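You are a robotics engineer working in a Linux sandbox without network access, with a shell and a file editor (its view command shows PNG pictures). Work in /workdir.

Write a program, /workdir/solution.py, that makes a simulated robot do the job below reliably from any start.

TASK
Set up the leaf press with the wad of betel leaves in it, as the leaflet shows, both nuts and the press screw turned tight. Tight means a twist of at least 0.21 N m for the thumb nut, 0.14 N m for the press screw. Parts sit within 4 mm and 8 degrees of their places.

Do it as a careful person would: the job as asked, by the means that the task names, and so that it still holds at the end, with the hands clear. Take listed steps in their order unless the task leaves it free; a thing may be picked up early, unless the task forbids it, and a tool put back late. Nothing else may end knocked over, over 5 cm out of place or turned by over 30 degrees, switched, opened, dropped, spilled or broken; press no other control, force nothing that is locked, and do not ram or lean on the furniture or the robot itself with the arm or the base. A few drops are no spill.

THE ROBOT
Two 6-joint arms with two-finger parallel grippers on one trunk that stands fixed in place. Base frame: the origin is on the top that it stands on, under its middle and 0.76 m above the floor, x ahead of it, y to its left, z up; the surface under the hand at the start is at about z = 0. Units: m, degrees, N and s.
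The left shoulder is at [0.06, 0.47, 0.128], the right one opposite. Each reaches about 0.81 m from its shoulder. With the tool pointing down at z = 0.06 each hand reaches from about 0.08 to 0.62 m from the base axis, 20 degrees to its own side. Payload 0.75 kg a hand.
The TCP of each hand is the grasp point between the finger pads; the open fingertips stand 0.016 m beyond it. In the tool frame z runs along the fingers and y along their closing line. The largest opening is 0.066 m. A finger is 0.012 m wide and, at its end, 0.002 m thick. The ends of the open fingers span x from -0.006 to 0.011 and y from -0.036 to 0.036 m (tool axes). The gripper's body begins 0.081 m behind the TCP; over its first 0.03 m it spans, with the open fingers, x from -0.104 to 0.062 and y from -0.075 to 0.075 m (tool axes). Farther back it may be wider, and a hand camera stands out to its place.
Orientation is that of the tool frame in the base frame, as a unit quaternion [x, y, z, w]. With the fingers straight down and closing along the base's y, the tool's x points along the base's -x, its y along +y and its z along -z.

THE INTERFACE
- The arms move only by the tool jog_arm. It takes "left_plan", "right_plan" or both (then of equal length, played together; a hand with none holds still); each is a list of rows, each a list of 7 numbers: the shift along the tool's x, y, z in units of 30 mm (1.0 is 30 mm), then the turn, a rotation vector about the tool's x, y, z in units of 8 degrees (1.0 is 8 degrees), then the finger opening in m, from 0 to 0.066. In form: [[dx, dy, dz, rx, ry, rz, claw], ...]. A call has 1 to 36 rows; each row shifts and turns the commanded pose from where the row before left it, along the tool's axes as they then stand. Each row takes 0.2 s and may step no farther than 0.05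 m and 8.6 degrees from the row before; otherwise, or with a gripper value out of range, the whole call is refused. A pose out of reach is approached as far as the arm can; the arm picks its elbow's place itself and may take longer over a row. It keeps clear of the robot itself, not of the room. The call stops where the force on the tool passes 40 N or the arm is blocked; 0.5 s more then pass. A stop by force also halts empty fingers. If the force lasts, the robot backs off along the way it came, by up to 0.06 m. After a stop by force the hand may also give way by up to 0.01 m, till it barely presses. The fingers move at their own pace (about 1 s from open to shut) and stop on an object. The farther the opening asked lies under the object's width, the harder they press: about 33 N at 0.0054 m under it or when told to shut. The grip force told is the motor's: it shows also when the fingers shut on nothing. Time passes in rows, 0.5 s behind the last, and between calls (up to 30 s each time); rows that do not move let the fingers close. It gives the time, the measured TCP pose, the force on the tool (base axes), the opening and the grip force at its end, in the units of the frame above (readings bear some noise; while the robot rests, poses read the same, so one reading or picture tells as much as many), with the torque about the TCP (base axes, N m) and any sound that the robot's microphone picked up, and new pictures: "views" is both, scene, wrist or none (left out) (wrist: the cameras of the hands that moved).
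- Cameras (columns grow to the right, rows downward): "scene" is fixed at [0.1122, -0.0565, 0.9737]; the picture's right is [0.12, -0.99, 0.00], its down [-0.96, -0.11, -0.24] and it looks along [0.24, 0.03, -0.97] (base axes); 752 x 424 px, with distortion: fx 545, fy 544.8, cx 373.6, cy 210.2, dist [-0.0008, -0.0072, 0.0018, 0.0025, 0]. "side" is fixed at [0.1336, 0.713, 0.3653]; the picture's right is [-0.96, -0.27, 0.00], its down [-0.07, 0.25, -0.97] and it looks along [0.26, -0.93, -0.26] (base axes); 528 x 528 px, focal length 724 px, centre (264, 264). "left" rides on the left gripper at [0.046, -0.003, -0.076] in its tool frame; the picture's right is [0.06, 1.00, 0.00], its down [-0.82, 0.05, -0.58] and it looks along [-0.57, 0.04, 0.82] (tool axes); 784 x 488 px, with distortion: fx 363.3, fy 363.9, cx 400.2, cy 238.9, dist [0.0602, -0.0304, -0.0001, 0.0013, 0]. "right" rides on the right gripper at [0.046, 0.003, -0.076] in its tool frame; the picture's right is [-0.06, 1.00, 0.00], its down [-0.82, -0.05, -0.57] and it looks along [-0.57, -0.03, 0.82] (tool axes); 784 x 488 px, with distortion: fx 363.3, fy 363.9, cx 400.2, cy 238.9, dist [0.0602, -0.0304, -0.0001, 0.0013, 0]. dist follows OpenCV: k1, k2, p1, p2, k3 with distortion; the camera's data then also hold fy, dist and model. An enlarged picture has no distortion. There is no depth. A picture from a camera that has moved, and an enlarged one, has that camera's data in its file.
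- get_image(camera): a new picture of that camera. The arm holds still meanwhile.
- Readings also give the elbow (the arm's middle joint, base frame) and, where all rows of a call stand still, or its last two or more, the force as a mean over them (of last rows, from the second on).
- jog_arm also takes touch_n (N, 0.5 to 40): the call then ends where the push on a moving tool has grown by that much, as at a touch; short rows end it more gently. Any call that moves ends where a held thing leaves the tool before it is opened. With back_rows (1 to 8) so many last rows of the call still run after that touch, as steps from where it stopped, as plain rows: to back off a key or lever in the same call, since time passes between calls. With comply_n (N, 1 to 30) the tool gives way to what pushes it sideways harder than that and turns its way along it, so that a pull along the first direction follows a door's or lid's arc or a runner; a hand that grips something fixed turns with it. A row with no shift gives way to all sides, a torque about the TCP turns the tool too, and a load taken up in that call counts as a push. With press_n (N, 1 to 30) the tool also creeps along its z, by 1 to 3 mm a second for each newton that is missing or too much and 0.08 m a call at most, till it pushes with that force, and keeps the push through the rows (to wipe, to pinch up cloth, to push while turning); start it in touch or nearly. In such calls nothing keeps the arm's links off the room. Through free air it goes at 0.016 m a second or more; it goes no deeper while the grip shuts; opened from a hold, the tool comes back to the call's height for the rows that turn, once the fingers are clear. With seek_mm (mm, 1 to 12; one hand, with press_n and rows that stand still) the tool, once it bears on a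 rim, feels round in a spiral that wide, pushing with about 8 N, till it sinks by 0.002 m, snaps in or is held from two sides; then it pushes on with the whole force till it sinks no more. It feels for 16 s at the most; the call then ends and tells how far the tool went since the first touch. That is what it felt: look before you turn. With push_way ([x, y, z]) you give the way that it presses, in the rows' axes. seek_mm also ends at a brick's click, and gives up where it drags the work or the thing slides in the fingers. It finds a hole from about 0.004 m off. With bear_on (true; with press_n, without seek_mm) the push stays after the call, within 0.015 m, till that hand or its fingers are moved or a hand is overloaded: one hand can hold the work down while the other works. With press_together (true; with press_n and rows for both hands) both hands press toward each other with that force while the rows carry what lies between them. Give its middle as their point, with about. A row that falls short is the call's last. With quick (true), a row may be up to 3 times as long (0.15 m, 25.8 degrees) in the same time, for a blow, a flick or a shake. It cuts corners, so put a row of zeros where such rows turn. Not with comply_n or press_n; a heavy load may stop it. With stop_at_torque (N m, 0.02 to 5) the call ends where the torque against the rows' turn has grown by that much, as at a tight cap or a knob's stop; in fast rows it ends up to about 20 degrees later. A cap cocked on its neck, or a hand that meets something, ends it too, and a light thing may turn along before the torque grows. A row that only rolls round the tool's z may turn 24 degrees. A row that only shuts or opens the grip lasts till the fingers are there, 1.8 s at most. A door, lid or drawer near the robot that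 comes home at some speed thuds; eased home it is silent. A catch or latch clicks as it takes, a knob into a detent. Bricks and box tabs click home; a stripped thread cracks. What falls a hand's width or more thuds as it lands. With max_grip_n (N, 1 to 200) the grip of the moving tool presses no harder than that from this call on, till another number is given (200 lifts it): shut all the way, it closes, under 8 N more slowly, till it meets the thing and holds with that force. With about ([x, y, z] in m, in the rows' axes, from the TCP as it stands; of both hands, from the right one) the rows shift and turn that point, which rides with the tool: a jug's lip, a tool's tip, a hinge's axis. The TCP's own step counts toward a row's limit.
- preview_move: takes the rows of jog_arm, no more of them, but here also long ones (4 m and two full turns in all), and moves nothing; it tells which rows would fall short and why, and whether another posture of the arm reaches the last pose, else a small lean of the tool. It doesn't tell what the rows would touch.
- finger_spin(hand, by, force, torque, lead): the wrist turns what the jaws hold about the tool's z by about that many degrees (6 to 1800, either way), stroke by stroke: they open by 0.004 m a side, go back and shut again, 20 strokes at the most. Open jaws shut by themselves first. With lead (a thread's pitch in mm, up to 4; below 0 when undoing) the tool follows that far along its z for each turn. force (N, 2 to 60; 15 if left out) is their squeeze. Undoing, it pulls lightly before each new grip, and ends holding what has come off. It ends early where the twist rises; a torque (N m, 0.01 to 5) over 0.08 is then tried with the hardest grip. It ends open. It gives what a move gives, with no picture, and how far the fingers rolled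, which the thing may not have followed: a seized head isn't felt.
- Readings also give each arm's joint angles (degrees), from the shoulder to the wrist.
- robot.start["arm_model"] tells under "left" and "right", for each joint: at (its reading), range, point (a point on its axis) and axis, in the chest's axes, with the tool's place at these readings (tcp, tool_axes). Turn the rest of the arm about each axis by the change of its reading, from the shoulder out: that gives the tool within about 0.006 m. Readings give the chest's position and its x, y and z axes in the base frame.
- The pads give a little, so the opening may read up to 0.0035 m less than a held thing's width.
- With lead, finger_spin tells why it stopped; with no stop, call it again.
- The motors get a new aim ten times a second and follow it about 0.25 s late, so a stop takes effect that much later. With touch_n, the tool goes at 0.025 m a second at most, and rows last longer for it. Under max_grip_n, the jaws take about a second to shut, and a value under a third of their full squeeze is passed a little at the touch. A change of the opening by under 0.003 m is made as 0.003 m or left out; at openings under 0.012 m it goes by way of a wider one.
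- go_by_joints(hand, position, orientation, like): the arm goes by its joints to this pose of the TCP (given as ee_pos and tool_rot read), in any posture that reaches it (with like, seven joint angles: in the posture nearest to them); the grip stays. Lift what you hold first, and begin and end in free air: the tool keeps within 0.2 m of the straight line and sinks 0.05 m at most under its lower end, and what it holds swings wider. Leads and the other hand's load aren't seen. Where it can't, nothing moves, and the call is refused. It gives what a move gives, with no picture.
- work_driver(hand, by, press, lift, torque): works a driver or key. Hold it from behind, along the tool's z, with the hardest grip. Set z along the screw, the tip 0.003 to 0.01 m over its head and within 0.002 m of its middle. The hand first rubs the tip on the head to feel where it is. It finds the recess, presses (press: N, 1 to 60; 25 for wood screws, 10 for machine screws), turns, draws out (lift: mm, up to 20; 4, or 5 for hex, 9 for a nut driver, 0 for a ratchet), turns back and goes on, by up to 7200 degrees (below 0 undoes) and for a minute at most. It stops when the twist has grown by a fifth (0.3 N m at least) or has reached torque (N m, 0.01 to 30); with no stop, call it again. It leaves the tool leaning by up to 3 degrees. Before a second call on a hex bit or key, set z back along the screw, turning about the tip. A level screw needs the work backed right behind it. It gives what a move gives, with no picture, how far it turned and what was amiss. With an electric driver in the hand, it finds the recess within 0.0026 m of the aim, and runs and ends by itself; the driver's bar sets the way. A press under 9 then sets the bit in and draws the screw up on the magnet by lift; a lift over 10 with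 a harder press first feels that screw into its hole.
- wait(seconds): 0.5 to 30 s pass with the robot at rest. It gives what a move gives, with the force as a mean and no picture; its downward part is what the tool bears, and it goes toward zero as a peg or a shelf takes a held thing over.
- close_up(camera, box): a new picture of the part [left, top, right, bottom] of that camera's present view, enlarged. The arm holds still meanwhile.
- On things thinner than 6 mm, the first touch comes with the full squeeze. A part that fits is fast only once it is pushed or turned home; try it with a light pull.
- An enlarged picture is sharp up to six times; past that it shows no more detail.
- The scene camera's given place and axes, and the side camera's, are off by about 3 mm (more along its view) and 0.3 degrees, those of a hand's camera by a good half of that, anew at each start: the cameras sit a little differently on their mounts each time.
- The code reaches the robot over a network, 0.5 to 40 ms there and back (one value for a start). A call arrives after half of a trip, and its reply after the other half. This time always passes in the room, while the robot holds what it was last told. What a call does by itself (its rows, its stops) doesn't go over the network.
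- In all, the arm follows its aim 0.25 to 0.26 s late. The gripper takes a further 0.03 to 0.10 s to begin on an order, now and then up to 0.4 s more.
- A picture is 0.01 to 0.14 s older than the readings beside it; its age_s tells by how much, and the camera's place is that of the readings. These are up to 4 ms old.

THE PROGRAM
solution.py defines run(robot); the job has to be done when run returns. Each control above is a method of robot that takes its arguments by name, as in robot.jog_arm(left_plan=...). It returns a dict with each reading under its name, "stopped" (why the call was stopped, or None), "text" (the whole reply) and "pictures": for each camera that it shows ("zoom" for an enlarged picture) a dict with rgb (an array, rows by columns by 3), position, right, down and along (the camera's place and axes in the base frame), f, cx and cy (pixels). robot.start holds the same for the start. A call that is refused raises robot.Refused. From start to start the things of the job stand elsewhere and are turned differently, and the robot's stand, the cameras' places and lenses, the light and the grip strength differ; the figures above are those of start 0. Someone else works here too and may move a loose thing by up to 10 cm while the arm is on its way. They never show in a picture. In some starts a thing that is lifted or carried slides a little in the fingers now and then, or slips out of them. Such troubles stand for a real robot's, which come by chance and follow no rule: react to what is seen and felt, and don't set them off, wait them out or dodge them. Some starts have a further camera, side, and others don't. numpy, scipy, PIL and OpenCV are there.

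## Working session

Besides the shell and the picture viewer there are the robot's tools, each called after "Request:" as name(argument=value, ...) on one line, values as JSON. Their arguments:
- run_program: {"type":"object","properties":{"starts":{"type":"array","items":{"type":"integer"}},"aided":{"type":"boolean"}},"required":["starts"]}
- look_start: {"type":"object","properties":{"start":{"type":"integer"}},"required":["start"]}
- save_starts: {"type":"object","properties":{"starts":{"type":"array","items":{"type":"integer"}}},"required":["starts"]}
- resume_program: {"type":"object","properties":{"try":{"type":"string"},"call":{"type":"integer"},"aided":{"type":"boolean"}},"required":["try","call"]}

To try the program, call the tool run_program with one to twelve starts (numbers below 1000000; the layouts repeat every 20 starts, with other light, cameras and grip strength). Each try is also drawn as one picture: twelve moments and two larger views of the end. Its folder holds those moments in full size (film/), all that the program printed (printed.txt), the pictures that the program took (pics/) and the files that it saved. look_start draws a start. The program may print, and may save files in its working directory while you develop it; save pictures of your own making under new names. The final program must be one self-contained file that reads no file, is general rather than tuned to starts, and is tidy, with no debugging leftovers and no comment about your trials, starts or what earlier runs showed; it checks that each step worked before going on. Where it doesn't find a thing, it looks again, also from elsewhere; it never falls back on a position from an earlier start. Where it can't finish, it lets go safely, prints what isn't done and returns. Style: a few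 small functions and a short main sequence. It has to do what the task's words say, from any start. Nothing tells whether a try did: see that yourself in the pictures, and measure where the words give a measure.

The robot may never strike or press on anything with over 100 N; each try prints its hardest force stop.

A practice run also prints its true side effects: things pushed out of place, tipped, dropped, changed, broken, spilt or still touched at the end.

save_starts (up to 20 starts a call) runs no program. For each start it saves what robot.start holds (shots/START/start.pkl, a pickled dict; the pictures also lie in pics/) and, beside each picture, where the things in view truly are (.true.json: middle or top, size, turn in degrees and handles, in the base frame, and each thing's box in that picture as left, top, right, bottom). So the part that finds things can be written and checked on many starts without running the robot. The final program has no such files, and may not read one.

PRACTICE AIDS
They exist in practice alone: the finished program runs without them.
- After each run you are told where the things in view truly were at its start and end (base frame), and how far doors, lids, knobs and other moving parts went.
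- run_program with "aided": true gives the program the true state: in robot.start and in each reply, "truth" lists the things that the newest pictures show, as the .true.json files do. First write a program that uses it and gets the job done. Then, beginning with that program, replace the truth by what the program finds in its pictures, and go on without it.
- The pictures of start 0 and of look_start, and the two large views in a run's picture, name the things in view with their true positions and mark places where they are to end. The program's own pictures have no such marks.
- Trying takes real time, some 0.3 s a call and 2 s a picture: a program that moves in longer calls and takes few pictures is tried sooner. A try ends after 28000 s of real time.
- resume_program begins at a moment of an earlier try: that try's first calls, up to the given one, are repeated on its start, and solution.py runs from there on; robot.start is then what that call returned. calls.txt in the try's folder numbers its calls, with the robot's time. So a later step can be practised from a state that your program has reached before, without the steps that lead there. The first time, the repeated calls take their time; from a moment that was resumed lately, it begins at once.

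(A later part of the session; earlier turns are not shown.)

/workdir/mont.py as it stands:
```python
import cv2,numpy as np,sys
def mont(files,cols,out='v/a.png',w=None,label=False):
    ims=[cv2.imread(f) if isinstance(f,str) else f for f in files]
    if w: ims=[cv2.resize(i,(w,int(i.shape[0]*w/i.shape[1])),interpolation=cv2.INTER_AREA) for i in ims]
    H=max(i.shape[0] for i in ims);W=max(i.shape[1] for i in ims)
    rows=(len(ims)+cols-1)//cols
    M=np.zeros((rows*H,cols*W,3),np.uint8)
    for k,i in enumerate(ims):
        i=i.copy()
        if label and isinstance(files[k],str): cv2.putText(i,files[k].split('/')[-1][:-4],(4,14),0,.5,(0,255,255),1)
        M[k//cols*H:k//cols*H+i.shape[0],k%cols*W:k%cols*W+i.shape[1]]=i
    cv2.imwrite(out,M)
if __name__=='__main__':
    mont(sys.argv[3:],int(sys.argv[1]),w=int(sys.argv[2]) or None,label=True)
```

```bash
cd /workdir && ls && wc -l src/*.py && cat build.sh dev.py
```

```text
__pycache__
build.sh
dev.py
exp
mont.py
pics
runs
shots
solution.py
src
start0
t_dim.py
t_dim2.py
t_dim3.py
t_fin.py
t_fin2.py
t_hy.py
t_loc.py
t_mask.py
t_reach.py
tab.py
v
   80 src/a_cam.py
  113 src/b_map.py
   34 src/c_kin.py
   51 src/d_shape.py
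   27 src/e_parts.py
   64 src/f_fit.py
  127 src/g_arm.py
  496 total
#!/bin/bash
# usage: build.sh main.py  -> solution.py
cd /workdir; for f in src/[a-y]_*.py "$@"; do cat $f; echo; echo; done > solution.py; python3 -m py_compile solution.py
import sys,pickle,json,glob,time,os
for f in sorted(glob.glob('/workdir/src/[a-y]_*.py')): exec(compile(open(f).read(),f,'exec'))
from mont import mont
np.set_printoptions(suppress=True,precision=2,linewidth=200,floatmode='fixed',sign=' ')
def draw(v,items,z=2,crop=False,txt=None):
    im=cv2.resize(v.rgb[:,:,::-1],None,fx=z,fy=z,interpolation=cv2.INTER_CUBIC)
    for sh,T in items:
        P,_=sh.edges(apply(inv(T),v.T[:3,3]),max(.0012,5/z*np.linalg.norm(T[:3,3]-v.T[:3,3])/v.K[0,0]))
        uv=(v.project(apply(T,P))+.5)*z-.5
        for p in np.round(uv).astype(int):
            if 0<=p[0]<im.shape[1]-1 and 0<=p[1]<im.shape[0]-1: im[p[1]:p[1]+2,p[0]:p[0]+2]=(255,0,255)
    if crop:
        c=(uv.min(0)+uv.max(0))/2; h=int((uv.max(0)-uv.min(0)).max()*.58)+4
        im=cv2.getRectSubPix(im,(2*h,2*h),(float(int(c[0])+.5),float(int(c[1])+.5)))
        im=cv2.resize(im,(crop,crop),interpolation=cv2.INTER_AREA)
    if txt: cv2.putText(im,txt,(3,14),0,.45,(0,255,255),1)
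    return im
def Rz(a): return rot([0,0,np.radians(a)])
```

```bash
cd /workdir && cat src/a_cam.py src/b_map.py src/c_kin.py
```

```text
import numpy as np
import cv2
from scipy.optimize import least_squares
from scipy.spatial.transform import Rotation

UP = np.array([0.0, 0.0, 1.0])


def unit(v):
    v = np.asarray(v, float)
    return v / np.linalg.norm(v, axis=-1, keepdims=True)


def rot(v):
    return cv2.Rodrigues(np.asarray(v, float))[0]


def rotvec(R):
    return Rotation.from_matrix(R).as_rotvec()


def pose(R=None, p=(0, 0, 0)):
    T = np.eye(4)
    T[:3, :3] = np.eye(3) if R is None else R
    T[:3, 3] = p
    return T


def inv(T):
    return pose(T[:3, :3].T, -T[:3, :3].T @ T[:3, 3])


def apply(T, P):
    return np.asarray(P) @ T[:3, :3].T + T[:3, 3]


def nudge(T, x):
    return pose(rot(x[3:6]) @ T[:3, :3], T[:3, 3] + x[:3])


def blur(img, sigma):
    return cv2.GaussianBlur(img, (0, 0), sigma)


def disc(r):
    return cv2.getStructuringElement(cv2.MORPH_ELLIPSE, (2 * r + 1, 2 * r + 1))


class View:
    """A picture without distortion, and the camera's pose T."""

    def __init__(self, pic):
        self.K = np.array([[pic["f"], 0, pic["cx"]], [0, pic.get("fy", pic["f"]), pic["cy"]], [0, 0, 1.0]])
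        self.rgb = np.ascontiguousarray(pic["rgb"])
        self.free = np.full(self.rgb.shape[:2], 255, np.uint8)
        if "dist" in pic:
            self.rgb, self.free = (cv2.undistort(a, self.K, np.asarray(pic["dist"], float)) for a in (self.rgb, self.free))
        self.free = cv2.erode(self.free, disc(3), borderValue=0)
        axes = np.array([pic["right"], pic["down"], pic["along"]], float).T
        self.T = self.told = pose(Rotation.from_matrix(axes).as_matrix(), pic["position"])

    def project(self, P, T=None):
        q = apply(inv(self.T if T is None else T), P)
        return (q[..., :2] / np.maximum(q[..., 2:], 1e-3)) * self.K[[0, 1], [0, 1]] + self.K[:2, 2]

    def cover(self, P, margin, T=None):
        """Takes the convex outline of these points out of the usable part of the picture."""
        hull = cv2.convexHull(np.clip(self.project(P, T), -9000, 9000).astype(np.int32))
        cv2.fillConvexPoly(self.free, hull, 0)
        cv2.polylines(self.free, [hull], True, 0, max(1, int(2 * margin)))

    def ortho(self, img, corner, size, step, z=0.0, T=None):
        Ti = inv(self.T if T is None else T)
        plane = np.array([[step, 0, corner[0]], [0, step, corner[1]], [0, 0, z], [0, 0, 1]])
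        return cv2.warpPerspective(img, self.K @ Ti[:3] @ plane, size, flags=cv2.INTER_LINEAR | cv2.WARP_INVERSE_MAP)


def gap(A, B):
    """Shift and turn that take pose B to pose A."""
    return np.r_[A[:3, 3] - B[:3, 3], rotvec(A[:3, :3] @ B[:3, :3].T)]
def pattern(rgb, ok, fine, wide):
    """Band-passed brightness with even contrast, blind to light, colour cast and what is not ok."""
    w = ok.astype(np.float32)
    g = np.log(rgb.astype(np.float32).mean(axis=2) + 12)
    mean = lambda a, s: blur(a * w, s) / (blur(w, s) + 1e-4)
    band = (mean(g, fine) - mean(g, wide)) * w
    energy = np.sqrt(mean(band * band, 2 * wide))
    return band / (energy + 0.03), energy


def peak(score):
    """Place (column, row) and height of the highest score, between pixels; None if it lies on the border."""
    _, top, _, (u, v) = cv2.minMaxLoc(score)
    if not (0 < u < score.shape[1] - 1 and 0 < v < score.shape[0] - 1):
        return None
    s = score[v - 1:v + 2, u - 1:u + 2].astype(float)
    g = np.array([s[1, 2] - s[1, 0], s[2, 1] - s[0, 1]]) / 2
    xy = (s[2, 2] + s[0, 0] - s[0, 2] - s[2, 0]) / 4
    H = np.array([[s[1, 0] + s[1, 2] - 2 * top, xy], [xy, s[0, 1] + s[2, 1] - 2 * top]])
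    sharp = np.linalg.eigvalsh(-H)
    if sharp[0] < 0.12 * sharp[1] or sharp[1] <= 0:
        return None
    return np.array([u, v]) - np.clip(np.linalg.solve(H, g), -1, 1), top


class Cloth:
    """The table top as the scene camera shows it; a hand camera finds its true pose on this pattern."""
    CORNER, SIZE, STEP = (-0.06, -0.56), (780, 1120), 0.001

    def __init__(self, views):
        total, weight = 0, 1e-6
        for view in views:
            w = (cv2.erode(self.flat(view, view.free), disc(1)) == 255) * view.K[0, 0] ** 6
            total, weight = total + self.flat(view, view.rgb) * w[..., None], weight + w
        self.rgb = (total / weight[..., None]).astype(np.uint8)
        self.ok = weight > 1
        self.hide(self.plain())

    def plain(self):
        """Where large things without the pattern lie: boards, plates, the leaflet, the arms."""
        rough = pattern(self.rgb, self.ok, 0.8, 2)[1]
        calm = cv2.morphologyEx((rough < 0.3 * np.median(rough[self.ok])).astype(np.uint8), cv2.MORPH_OPEN, disc(2))
        mask = np.zeros_like(calm)
        for outline in cv2.findContours(calm, cv2.RETR_EXTERNAL, cv2.CHAIN_APPROX_SIMPLE)[0]:
            if cv2.contourArea(outline) > 500:
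                cv2.drawContours(mask, [outline], -1, 1, -1)
        return cv2.dilate(cv2.morphologyEx(mask, cv2.MORPH_CLOSE, disc(20)), disc(10)) > 0

    def flat(self, view, img, z=0.0):
        return view.ortho(img, self.CORNER, self.SIZE, self.STEP, z)

    def hide(self, mask):
        self.ok &= ~mask
        small = cv2.resize(self.rgb, None, fx=0.5, fy=0.5, interpolation=cv2.INTER_AREA)
        self.layers = {1: (pattern(self.rgb, self.ok, 1.0, 4)[0], self.ok),
                       2: (pattern(small, self.ok[::2, ::2], 1.0, 6)[0], self.ok[::2, ::2])}

    def matches(self, view, T, level, half, reach, least):
        """Pairs of a point on the table and the pixel that shows it."""
        ref, ref_ok = self.layers[level]
        step = self.STEP * level
        corner = np.array(self.CORNER) + (level - 1) * self.STEP / 2
        soft = blur(view.rgb, max(0.3, 0.4 * step * view.K[0, 0] / T[2, 3] * 0.8))
        img = view.ortho(soft, corner, ref.shape[::-1], step, T=T)
        ok = view.ortho(view.free, corner, ref.shape[::-1], step, T=T) == 255
        v, u = np.mgrid[:ref.shape[0], :ref.shape[1]]
        dx, dy = corner[0] + u * step - T[0, 3], corner[1] + v * step - T[1, 3]
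        ok &= (np.hypot(dx, dy) < 2.2 * T[2, 3]) & (dx * T[0, 2] + dy * T[1, 2] > T[2, 3] * T[2, 2])
        cur, energy = pattern(img, ok, 1.0, 2 + 2 * level)
        full = cv2.blur((ok & ref_ok if reach < 8 else ok).astype(np.float32), (2 * half + 1,) * 2) > (0.97 if level == 1 else 0.75)
        use = full & (energy > 0.035)
        gap = max(half // 2, int(np.sqrt(use.sum() / 260)))
        m, points, pixels = half + reach, [], []
        for r, c in zip(*np.nonzero(use & (u % gap == 0) & (v % gap == 0))):
            if m <= r < ref.shape[0] - m and m <= c < ref.shape[1] - m:
                found = peak(cv2.matchTemplate(ref[r - m:r + m + 1, c - m:c + m + 1],
                                               cur[r - half:r + half + 1, c - half:c + half + 1], cv2.TM_CCOEFF_NORMED))
                if found and found[1] > least:
                    points.append([*(corner + (found[0] - reach + (c, r)) * step), 0])
                    pixels.append([*(corner + np.array([c, r]) * step), 0])
        return np.reshape(points, (-1, 3)), view.project(np.reshape(pixels, (-1, 3)), T)

    def locate(self, view, guess):
        """The camera's true pose and its covariance, from a guess that may be some degrees off; None if lost."""
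        P, uv = self.matches(view, guess, 2, 10, int(np.clip(120 * guess[2, 3], 12, 32)), 0.45)
        if len(P) < 5:
            return None
        rays = unit(np.c_[(uv - view.K[:2, 2]) / view.K[[0, 1], [0, 1]], np.ones(len(uv))]) @ guess[:3, :3].T
        aims = unit(P - guess[:3, 3])
        best = []
        for pair in np.random.default_rng(0).integers(len(P), size=(150, 2)):
            if rays[pair[0]] @ rays[pair[1]] < 0.995:
                turn = Rotation.align_vectors(aims[pair], rays[pair])[0]
                agree = np.flatnonzero(np.linalg.norm(turn.apply(rays) - aims, axis=1) < 0.025)
                if len(agree) > len(best) and turn.magnitude() < 0.25:
                    best = agree
        if len(best) < 5:
            return None
        x, P, uv = np.zeros(6), P[best], uv[best]
        for noise, level, half, reach in ((0.002, 2, 8, 6), (0.001, 1, 11, 4), (0.0004, 1, 11, 3), (0.0002, 0, 0, 0)):
            scale = view.K[0, 0] * noise / np.linalg.norm(P - guess[:3, 3], axis=1)[:, None]
            miss = lambda x: np.r_[((view.project(P, nudge(guess, x)) - uv) / scale).ravel(), x[:3] / 0.008, x[3:] / 0.15]
            fit = least_squares(miss, x, loss="cauchy", x_scale=0.01)
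            x = fit.x
            if level:
                P, uv = self.matches(view, nudge(guess, x), level, half, reach, 0.6)
                if len(P) < 5:
                    return None
        good = np.linalg.norm(fit.fun[:-6].reshape(-1, 2), axis=1) < 2.5
        view.dbg = (uv, good, np.median(np.linalg.norm(fit.fun[:-6].reshape(-1, 2), axis=1)))
        if good.sum() < 8:
            return None
        return nudge(guess, x), 4 * np.linalg.inv(fit.jac.T @ fit.jac)
class Linkage:
    """The arm's kinematics, in radians and the base frame."""

    def __init__(self, start, side):
        model = start["arm_model"][side]
        chest = pose(np.array(start["chest axes"], float).T, start["chest position"])
        self.used = [0, 1, 3, 4, 5, 6]
        self.zero = np.radians(model["at"])[self.used]
        self.limits = np.radians(model["range"])[self.used].T
        self.points = apply(chest, model["point"])[self.used]
        self.axes = unit(np.array(model["axis"])[self.used] @ chest[:3, :3].T)
        self.tool = chest @ pose(Rotation.from_matrix(np.array(model["tool_axes"]).T).as_matrix(), model["tcp"])

    def forward(self, q):
        """Pose of the tool, its Jacobian, and the joints' places."""
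        T, points, axes = np.eye(4), [], []
        for angle, point, axis in zip(q - self.zero, self.points, self.axes):
            points.append(apply(T, point))
            axes.append(T[:3, :3] @ axis)
            R = rot(axis * angle)
            T = T @ pose(R, point - R @ point)
        T, points, axes = T @ self.tool, np.array(points), np.array(axes)
        return T, np.c_[np.cross(axes, T[:3, 3] - points), axes].T, points

    def solve(self, goal, q):
        """Joint angles near q for this pose, or None."""
        for _ in range(40):
            T, J, _ = self.forward(q)
            miss = gap(goal, T)
            if np.abs(miss).max() < 1e-5:
                return q
            step = np.linalg.solve(J.T @ J + 1e-5 * np.eye(6), J.T @ miss)
            q = q + step / max(1, np.abs(step).max() / 0.4)
        return None
```

```bash
cd /workdir && cat src/d_shape.py src/e_parts.py src/f_fit.py src/g_arm.py exp/collect.py
```

```text
class Shape:
    """Turned pieces (x of the axis, outline of (radius, z) points) and boxes (half x, half y, z0, z1), in mm."""

    def __init__(self, turned, boxes=()):
        self.turned = [(x / 1000, np.array(outline, float) / 1000) for x, outline in turned]
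        self.boxes = [np.array(box, float) / 1000 for box in boxes]
        self.tables = []
        for _, outline in self.turned:
            table = np.zeros((1200, 200), np.uint8)
            cv2.fillPoly(table, [np.round((outline + (0, 0.1)) * 4000).astype(np.int32)], 1)
            self.tables.append(cv2.erode(table, disc(1)) > 0)

    def inside(self, P):
        row = np.clip((P[..., 2] + 0.1) * 4000 + 0.5, 0, 1199).astype(int)
        hit, claimed = np.zeros(P.shape[:-1], bool), np.zeros(P.shape[:-1], bool)
        for (x, outline), table in zip(self.turned, self.tables):
            r = np.hypot(P[..., 0] - x, P[..., 1])
            hit |= table[row, np.minimum(r * 4000 + 0.5, 199).astype(int)]
        for hx, hy, z0, z1 in self.boxes:
            hit |= (abs(P[..., 0]) < hx - 3e-4) & (abs(P[..., 1]) < hy - 3e-4) & (P[..., 2] > z0 + 3e-4) & (P[..., 2] < z1 - 3e-4)
        return hit

    def hides(self, P, eye, reach=0.09):
        steps = 0.0008 + reach * np.linspace(0, 1, 48) ** 1.6
        return self.inside(P[:, None] + unit(eye - P)[:, None] * steps[:, None]).any(axis=1)

    def edges(self, eye, spacing):
        """Points on the edges and outlines that the eye sees, and their tangents."""
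        points, tangents, lines = [], [], []
        for x, outline in self.turned:
            to_eye = eye - (x, 0, 0)
            for r, z in outline[outline[:, 0] > 0]:
                a = np.linspace(0, 2 * np.pi, max(12, int(2 * np.pi * r / spacing)), endpoint=False)
                points.append(np.c_[x + r * np.cos(a), r * np.sin(a), z + 0 * a])
                tangents.append(np.c_[-np.sin(a), np.cos(a), 0 * a])
            for (r0, z0), (r1, z1) in zip(outline, outline[1:]):
                if z1 - z0 > 0.003 and r0 > 0:
                    c = (r0 + (r1 - r0) * (to_eye[2] - z0) / (z1 - z0)) / (np.hypot(*to_eye[:2]) + 1e-9)
                    for a in np.arctan2(to_eye[1], to_eye[0]) + np.arccos(np.clip(c, -1, 1)) * np.array([1, -1] if abs(c) < 1 else []):
                        lines.append([(x + r * np.cos(a), r * np.sin(a), z) for r, z in ((r0, z0), (r1, z1))])
        for hx, hy, z0, z1 in self.boxes:
            ring = [(hx, hy), (-hx, hy), (-hx, -hy), (hx, -hy), (hx, hy)]
            for a, b in zip(ring, ring[1:]):
                lines += [[(*a, z0), (*b, z0)], [(*a, z1), (*b, z1)], [(*a, z0), (*a, z1)]]
        for a, b in np.array(lines):
            n = max(1, int(np.linalg.norm(b - a) / spacing))
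            points.append(a + (b - a) * ((np.arange(n) + 0.5) / n)[:, None])
            tangents.append(np.tile(unit(b - a), (n, 1)))
        points, tangents = np.vstack(points), np.vstack(tangents)
        seen = ~self.hides(points, eye)
        return points[seen], tangents[seen]
POST_X = 62.0
POST = [(0, 14), (7.2, 14), (7.2, 118), (4, 118), (4, 141.7), (2.8, 143), (0, 143)]
SHAPES = {
    "frame": Shape([(0, [(34, 14), (34, 19.8), (30.7, 19.8), (30.4, 14)]), (POST_X, POST), (-POST_X, POST)], [(85, 48, 0.5, 13.2)]),
    "beaker": Shape([(0, [(0, 0), (27.5, 0), (29, 1.5), (29, 52), (27.3, 51.2), (27.3, 2), (0, 2)])]),
    "basket": Shape([(0, [(0, 0), (22, 0), (24.3, 3), (24.3, 30), (31, 30), (31, 33), (24.3, 33), (24.3, 49), (22.1, 47), (22.1, 2), (0, 2)])]),
    "wad": Shape([(0, [(0, 0), (16, 0), (15.5, 17.5), (0, 17.5)])]),
    "piston": Shape([(0, [(0, 0), (19, 0), (20.4, 1), (20.4, 8.8), (8, 12), (8, 44.3), (0, 44.3)])]),
    "crossbar": Shape([(0, [(12, 11), (12, 14), (7.6, 14)]), (POST_X, [(4.8, 11)]), (-POST_X, [(4.8, 11)])], [(80, 15, 0, 11)]),
    "nut": Shape([(0, [(4.2, 0), (8, 0), (8, 4.6), (13.6, 4.6), (13.1, 14), (4.2, 14)])]),
    "screw": Shape([(0, [(0, 0), (4, 0), (6, 3), (6, 24), (11, 24), (11, 28), (6, 28), (6, 46), (20, 46), (20, 62), (0, 62)])]),
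}


class Fingers:
    """The outlines of the two finger ends in the tool frame."""
    LINES = np.array([[(7.5, 0, 16.9), (-0.7, 0, 16.9)], [(-1.7, 0, 16.9), (-16.7, 4.1, -25)], [(8.5, 4.2, 14), (14.6, 15.8, -15)]]) / 1000
    WEDGE = np.array([(-1.7, 0, 17), (8.5, 0, 17), (8.5, 3, 17), (-21, 5, -36), (19, 5, -36), (19, 24, -36), (-21, 24, -36)]) / 1000
    ROOT = np.array([(x, y, z) for x in (-22, 30) for y in (5, 26) for z in (-42, -66)]) / 1000

    def __init__(self, opening):
        self.both = lambda P: [(P + (0, opening / 2, 0)) * (1, side, 1) for side in (1, -1)]

    def edges(self, eye, spacing):
        lines = np.vstack(self.both(self.LINES))
        a, b = np.repeat(lines, 14, axis=0).transpose(1, 0, 2)
        return a + (b - a) * np.tile(np.linspace(0.1, 1, 14), len(lines))[:, None], unit(b - a)
def sample(img, uv):
    uv = uv.astype(np.float32)
    return cv2.remap(img, uv[..., 0], uv[..., 1], cv2.INTER_LINEAR)


def slopes(view):
    if not hasattr(view, "slopes"):
        img = blur(view.rgb.astype(np.float32), 0.8)
        level = blur(img.mean(axis=2), 3)[..., None] + 25
        view.slopes = [cv2.Scharr(img, cv2.CV_32F, *way) / (32 * level) for way in ((1, 0), (0, 1))]
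    return view.slopes


def edge_marks(view, shape, T, width, others):
    """Per model edge point: how it moves across the edge with the pose, and the picture's edges near it."""
    eye = view.T[:3, 3]
    pixel = np.linalg.norm(T[:3, 3] - eye) / view.K[0, 0]
    P, tangent = shape.edges(apply(inv(T), eye), max(3 * pixel, 0.0015, width / 2))
    P, tangent = apply(T, P), tangent @ T[:3, :3].T
    uv = view.project(P)
    keep = sample(view.free, uv[None])[0] == 255
    for other, place in others:
        keep &= ~other.hides(apply(inv(place), P), apply(inv(place), eye), 0.16)
    if keep.sum() < 6:
        return None
    P, tangent, uv = P[keep], tangent[keep], uv[keep]
    along = unit(view.project(P + 1e-4 * tangent) - uv + 1e-12)
    normal = along[:, ::-1] * (1, -1)
    G = np.stack([((view.project(P + 1e-5 * e) - uv) * normal).sum(axis=1) * 1e5 for e in np.eye(3)], axis=1)
    sigma = max(width / pixel, 0.9)
    t = np.arange(-np.ceil(2.5 * sigma) - 1, np.ceil(2.5 * sigma) + 2)
    spots = uv[:, None] + normal[:, None] * t[:, None]
    gx, gy = (sum(sample(g, spots + k * along[:, None]) for k in (-1.2, 0, 1.2)) / 3 for g in slopes(view))
    across, aside = (np.linalg.norm(gx * n[:, None, :1] + gy * n[:, None, 1:], axis=2) for n in (normal, along))
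    a, b, c = across[:, :-2], across[:, 1:-1], across[:, 2:]
    strength = b ** 2 / (b ** 2 + 6 * aside[:, 1:-1] ** 2 + 0.045 ** 2) * ((b >= a) & (b > c))
    strength *= sample(view.free, spots[:, 1:-1]) == 255
    offset = t[1:-1] + np.clip(0.5 * (c - a) / (2 * b - a - c + 1e-9), -0.5, 0.5)
    return np.c_[G, np.cross(P - T[:3, 3], G)], offset, strength, sigma, keep.mean(), uv


def fit(shape, T, views, spread, widths=(0.002, 0.001, 0.0005, 0.0003), others=(), about=None):
    """Lays the shape's edges on the pictures' edges. spread: how far each of the six pose values may be off.
    Gives the pose, the share of the edges that were found, and the share that was in sight."""
    about, stiff = T if about is None else about, np.diag(1 / np.square(spread))
    found = sight = 0.0
    for width in widths:
        marks = [m for m in (edge_marks(view, shape, T, width, others) for view in views) if m]
        if not marks:
            return T, 0.0, 0.0
        x, away = np.zeros(6), gap(T, about)
        for _ in range(5):
            H, g, hits = stiff.copy(), -stiff @ (away + x), []
            for J, offset, strength, sigma, *_ in marks:
                miss = offset - (J @ x)[:, None]
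                w = strength * np.exp(-0.5 * (miss / sigma) ** 2)
                weight = 1 / (w.sum(axis=1) + 0.15) / (2.5 * sigma) ** 2
                H += J.T @ (J * (w.sum(axis=1) * weight)[:, None])
                g += J.T @ ((w * miss).sum(axis=1) * weight)
                hits.append(w.max(axis=1))
            x += np.linalg.solve(H, g)
        T = nudge(T, x)
        found, sight = np.concatenate(hits).mean(), max(m[4] for m in marks)
    return T, found, sight
DOWN = np.diag([-1.0, 1.0, -1.0])
OPEN = 0.066


class Arm:
    """One arm. Poses are true ones in the cloth's frame; the joints' own errors are learnt from the hand's pictures."""

    def __init__(self, robot, side):
        self.robot, self.side, self.cloth = robot, side, None
        self.links = Linkage(robot.start, side)
        self.bias, self.doubt = np.zeros(6), np.eye(6) * 0.05 ** 2
        self.q, self.claw = self.links.zero, OPEN
        self.take(robot.start)
        self.aim, self.seen_at = self.read, self.q
        self.eye = self.calibrate(View(robot.start["pictures"][side]))

    def take(self, reply):
        get = lambda key: reply[f"{self.side}_{key}"]
        self.read = pose(Rotation.from_quat(get("tool_rot")).as_matrix(), get("ee_pos"))
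        told = np.radians(get("joint angles"))[self.links.used]
        T, J, _ = self.links.forward(told)
        weigh = np.array([1, 1, 1, 0.1, 0.1, 0.1])[:, None]
        self.q = told + np.linalg.solve((J * weigh ** 2).T @ J + 1e-5 * np.eye(6), (J * weigh ** 2).T @ gap(self.read, T))
        self.width, self.force, self.reply = get("grip_width"), np.array(get("ft_force")), reply
        return reply

    @property
    def tool(self):
        return self.links.forward(self.q + self.bias)[0]

    def calibrate(self, view):
        """The camera's pose on the hand, from the fingers in its picture."""
        view.T = inv(self.read) @ view.told
        fingers = Fingers(self.width)
        tries = [fit(fingers, pose(p=(x, y, 0)), [view], [0.002] * 3 + [0.003] * 3, (0.001, 0.0005, 0.0003, 0.0002), about=np.eye(4))
                 for x in (-0.003, 0, 0.003) for y in (-0.002, 0, 0.002)]
        return inv(max(tries, key=lambda t: t[1])[0]) @ view.T

    def mask_fingers(self, view):
        fingers = Fingers(self.width)
        for piece in fingers.both(Fingers.WEDGE) + fingers.both(Fingers.ROOT):
            view.cover(piece, 3 * view.K[0, 0] / 363, self.eye)

    def look(self, held=None):
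        """A picture of the hand's camera, placed by the cloth in it; the arm learns where it truly is."""
        view = View(self.robot.get_image(camera=self.side)["pictures"][self.side])
        self.mask_fingers(view)
        self.doubt += np.eye(6) * (0.0005 + 0.012 * np.abs(self.q - self.seen_at).max()) ** 2
        self.seen_at = self.q
        tool, J, _ = self.links.forward(self.q + self.bias)
        guess, clear = tool @ self.eye, view.free.copy()
        if held is not None:
            view.cover(held, 6, self.eye)
        found = self.cloth.locate(view, guess)
        view.free, view.placed = clear, found is not None
        if found:
            J[:3] += np.cross(J[3:].T, guess[:3, 3] - tool[:3, 3]).T
            for _ in range(3):
                gain = self.doubt @ J.T @ np.linalg.inv(J @ self.doubt @ J.T + found[1])
                start = self.bias if _ == 0 else start
                self.bias = start + gain @ (gap(found[0], self.tool @ self.eye) + J @ (self.bias - start))
            self.doubt -= gain @ J @ self.doubt
        view.T = self.tool @ self.eye
        return view

    def zoom(self, point, radius):
        """An enlarged picture round a point, from where the camera stands."""
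        view = View(self.robot.start["pictures"][self.side])
        view.T = self.tool @ self.eye
        near = close_up(self.robot, self.side, view, point, radius)
        if near:
            near.T = view.T
            self.mask_fingers(near)
        return near

    def rows_to(self, aim, step=0.03, turn=8.0):
        move = gap(aim, self.aim)
        n = max(1, int(np.ceil(max(np.linalg.norm(move[:3]) / step, np.degrees(np.linalg.norm(move[3:])) / turn))))
        rows = []
        for i in range(n):
            R = rot(move[3:] * i / n) @ self.aim[:3, :3]
            rows.append([*(R.T @ move[:3] / n / 0.03), *(np.degrees(R.T @ move[3:]) / n / 8), self.claw])
        self.aim = aim
        return rows

    def play(self, rows, **options):
        """Runs the rows; False where the robot stopped them."""
        for i in range(0, len(rows), 36):
            plan = [[float(v) for v in row] for row in rows[i:i + 36]]
            if self.take(self.robot.jog_arm(**{self.side + "_plan": plan}, **options))["stopped"]:
                self.aim = self.read
                return False
        return True

    def still(self, n):
        return [[0] * 6 + [self.claw]] * n

    def joints(self, goal):
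        """The readings that the joints have when the tool is truly at goal."""
        q = self.links.solve(goal, self.q + self.bias)
        if q is None:
            raise Trouble("a pose is out of reach")
        return q - self.bias

    def move(self, goal, step=0.03, rest=1):
        return self.play(self.rows_to(self.links.forward(self.joints(goal))[0], step) + self.still(rest))


class Trouble(Exception):
    pass


def close_up(robot, camera, view, point, radius):
    middle = view.project(np.asarray(point, float))
    half = view.K[0, 0] * radius / np.linalg.norm(view.T[:3, 3] - point)
    size = np.array(view.rgb.shape[1::-1])
    half = np.minimum(max(half, size[1] / 12) * size / size[1], size / 2)
    if np.any(middle < 0) or np.any(middle > size):
        return None
    middle = np.clip(middle, half, size - half)
    box = [int(v) for v in (*(middle - half), *(middle + half))]
    return View(robot.close_up(camera=camera, box=box)["pictures"]["zoom"])


def downward(yaw, p):
    """The tool pointing down; at yaw 0 its camera looks along the base's x."""
    return pose(rot(UP * yaw) @ DOWN, p)
import pickle
def run(robot):
    L,R=Arm(robot,'left'),Arm(robot,'right')
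    out={'start':robot.start,'hand':[]}
    for a,s in ((L,1),(R,-1)):
        a.move(pose(a.tool[:3,:3],[*a.tool[:2,3],.27])); a.move(downward(0,[.25,s*.47,.27]))
    r=robot.get_image(camera='scene'); sc=View(r['pictures']['scene'])
    truth=list(r['truth'])
    zs=[close_up(robot,'scene',sc,np.array([x,y,0]),.135) for x in (.2,.42) for y in (-.22,0,.22)]
    zs=[z for z in zs if z]
    out['scene']=[sc]+zs; out['truth']=truth
    L.cloth=R.cloth=Cloth([sc]+zs)
    for a,s,names in ((L,1,('juice beaker','strainer basket','betel leaf wad','piston','leaf press frame')),(R,-1,('crossbar','thumb nut','press screw'))):
        for t in truth:
            if t['name'] in names:
                c=np.array(t['centre']); yaw=0 if t['name']!='crossbar' else np.radians((t['yaw']+90)%180-90)
                a.move(downward(yaw,[*(c[:2]-.05*np.array([np.cos(yaw),np.sin(yaw)])),.185]),rest=2)
                v=a.look(); z=a.zoom(c,.1 if t['name'] in('crossbar','leaf press frame') else .06)
                out['hand'].append((t,a.side,v,z,a.q,a.bias.copy(),a.eye))
        a.move(downward(0,[.25,s*.47,.27]))
    def strip(o):
        if isinstance(o,View): return ('view',{k:v for k,v in o.__dict__.items() if k!='slopes'})
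        if isinstance(o,(list,tuple)): return [strip(x) for x in o]
        return o
    pickle.dump({k:strip(v) for k,v in out.items()},open('data.pkl','wb'))
```

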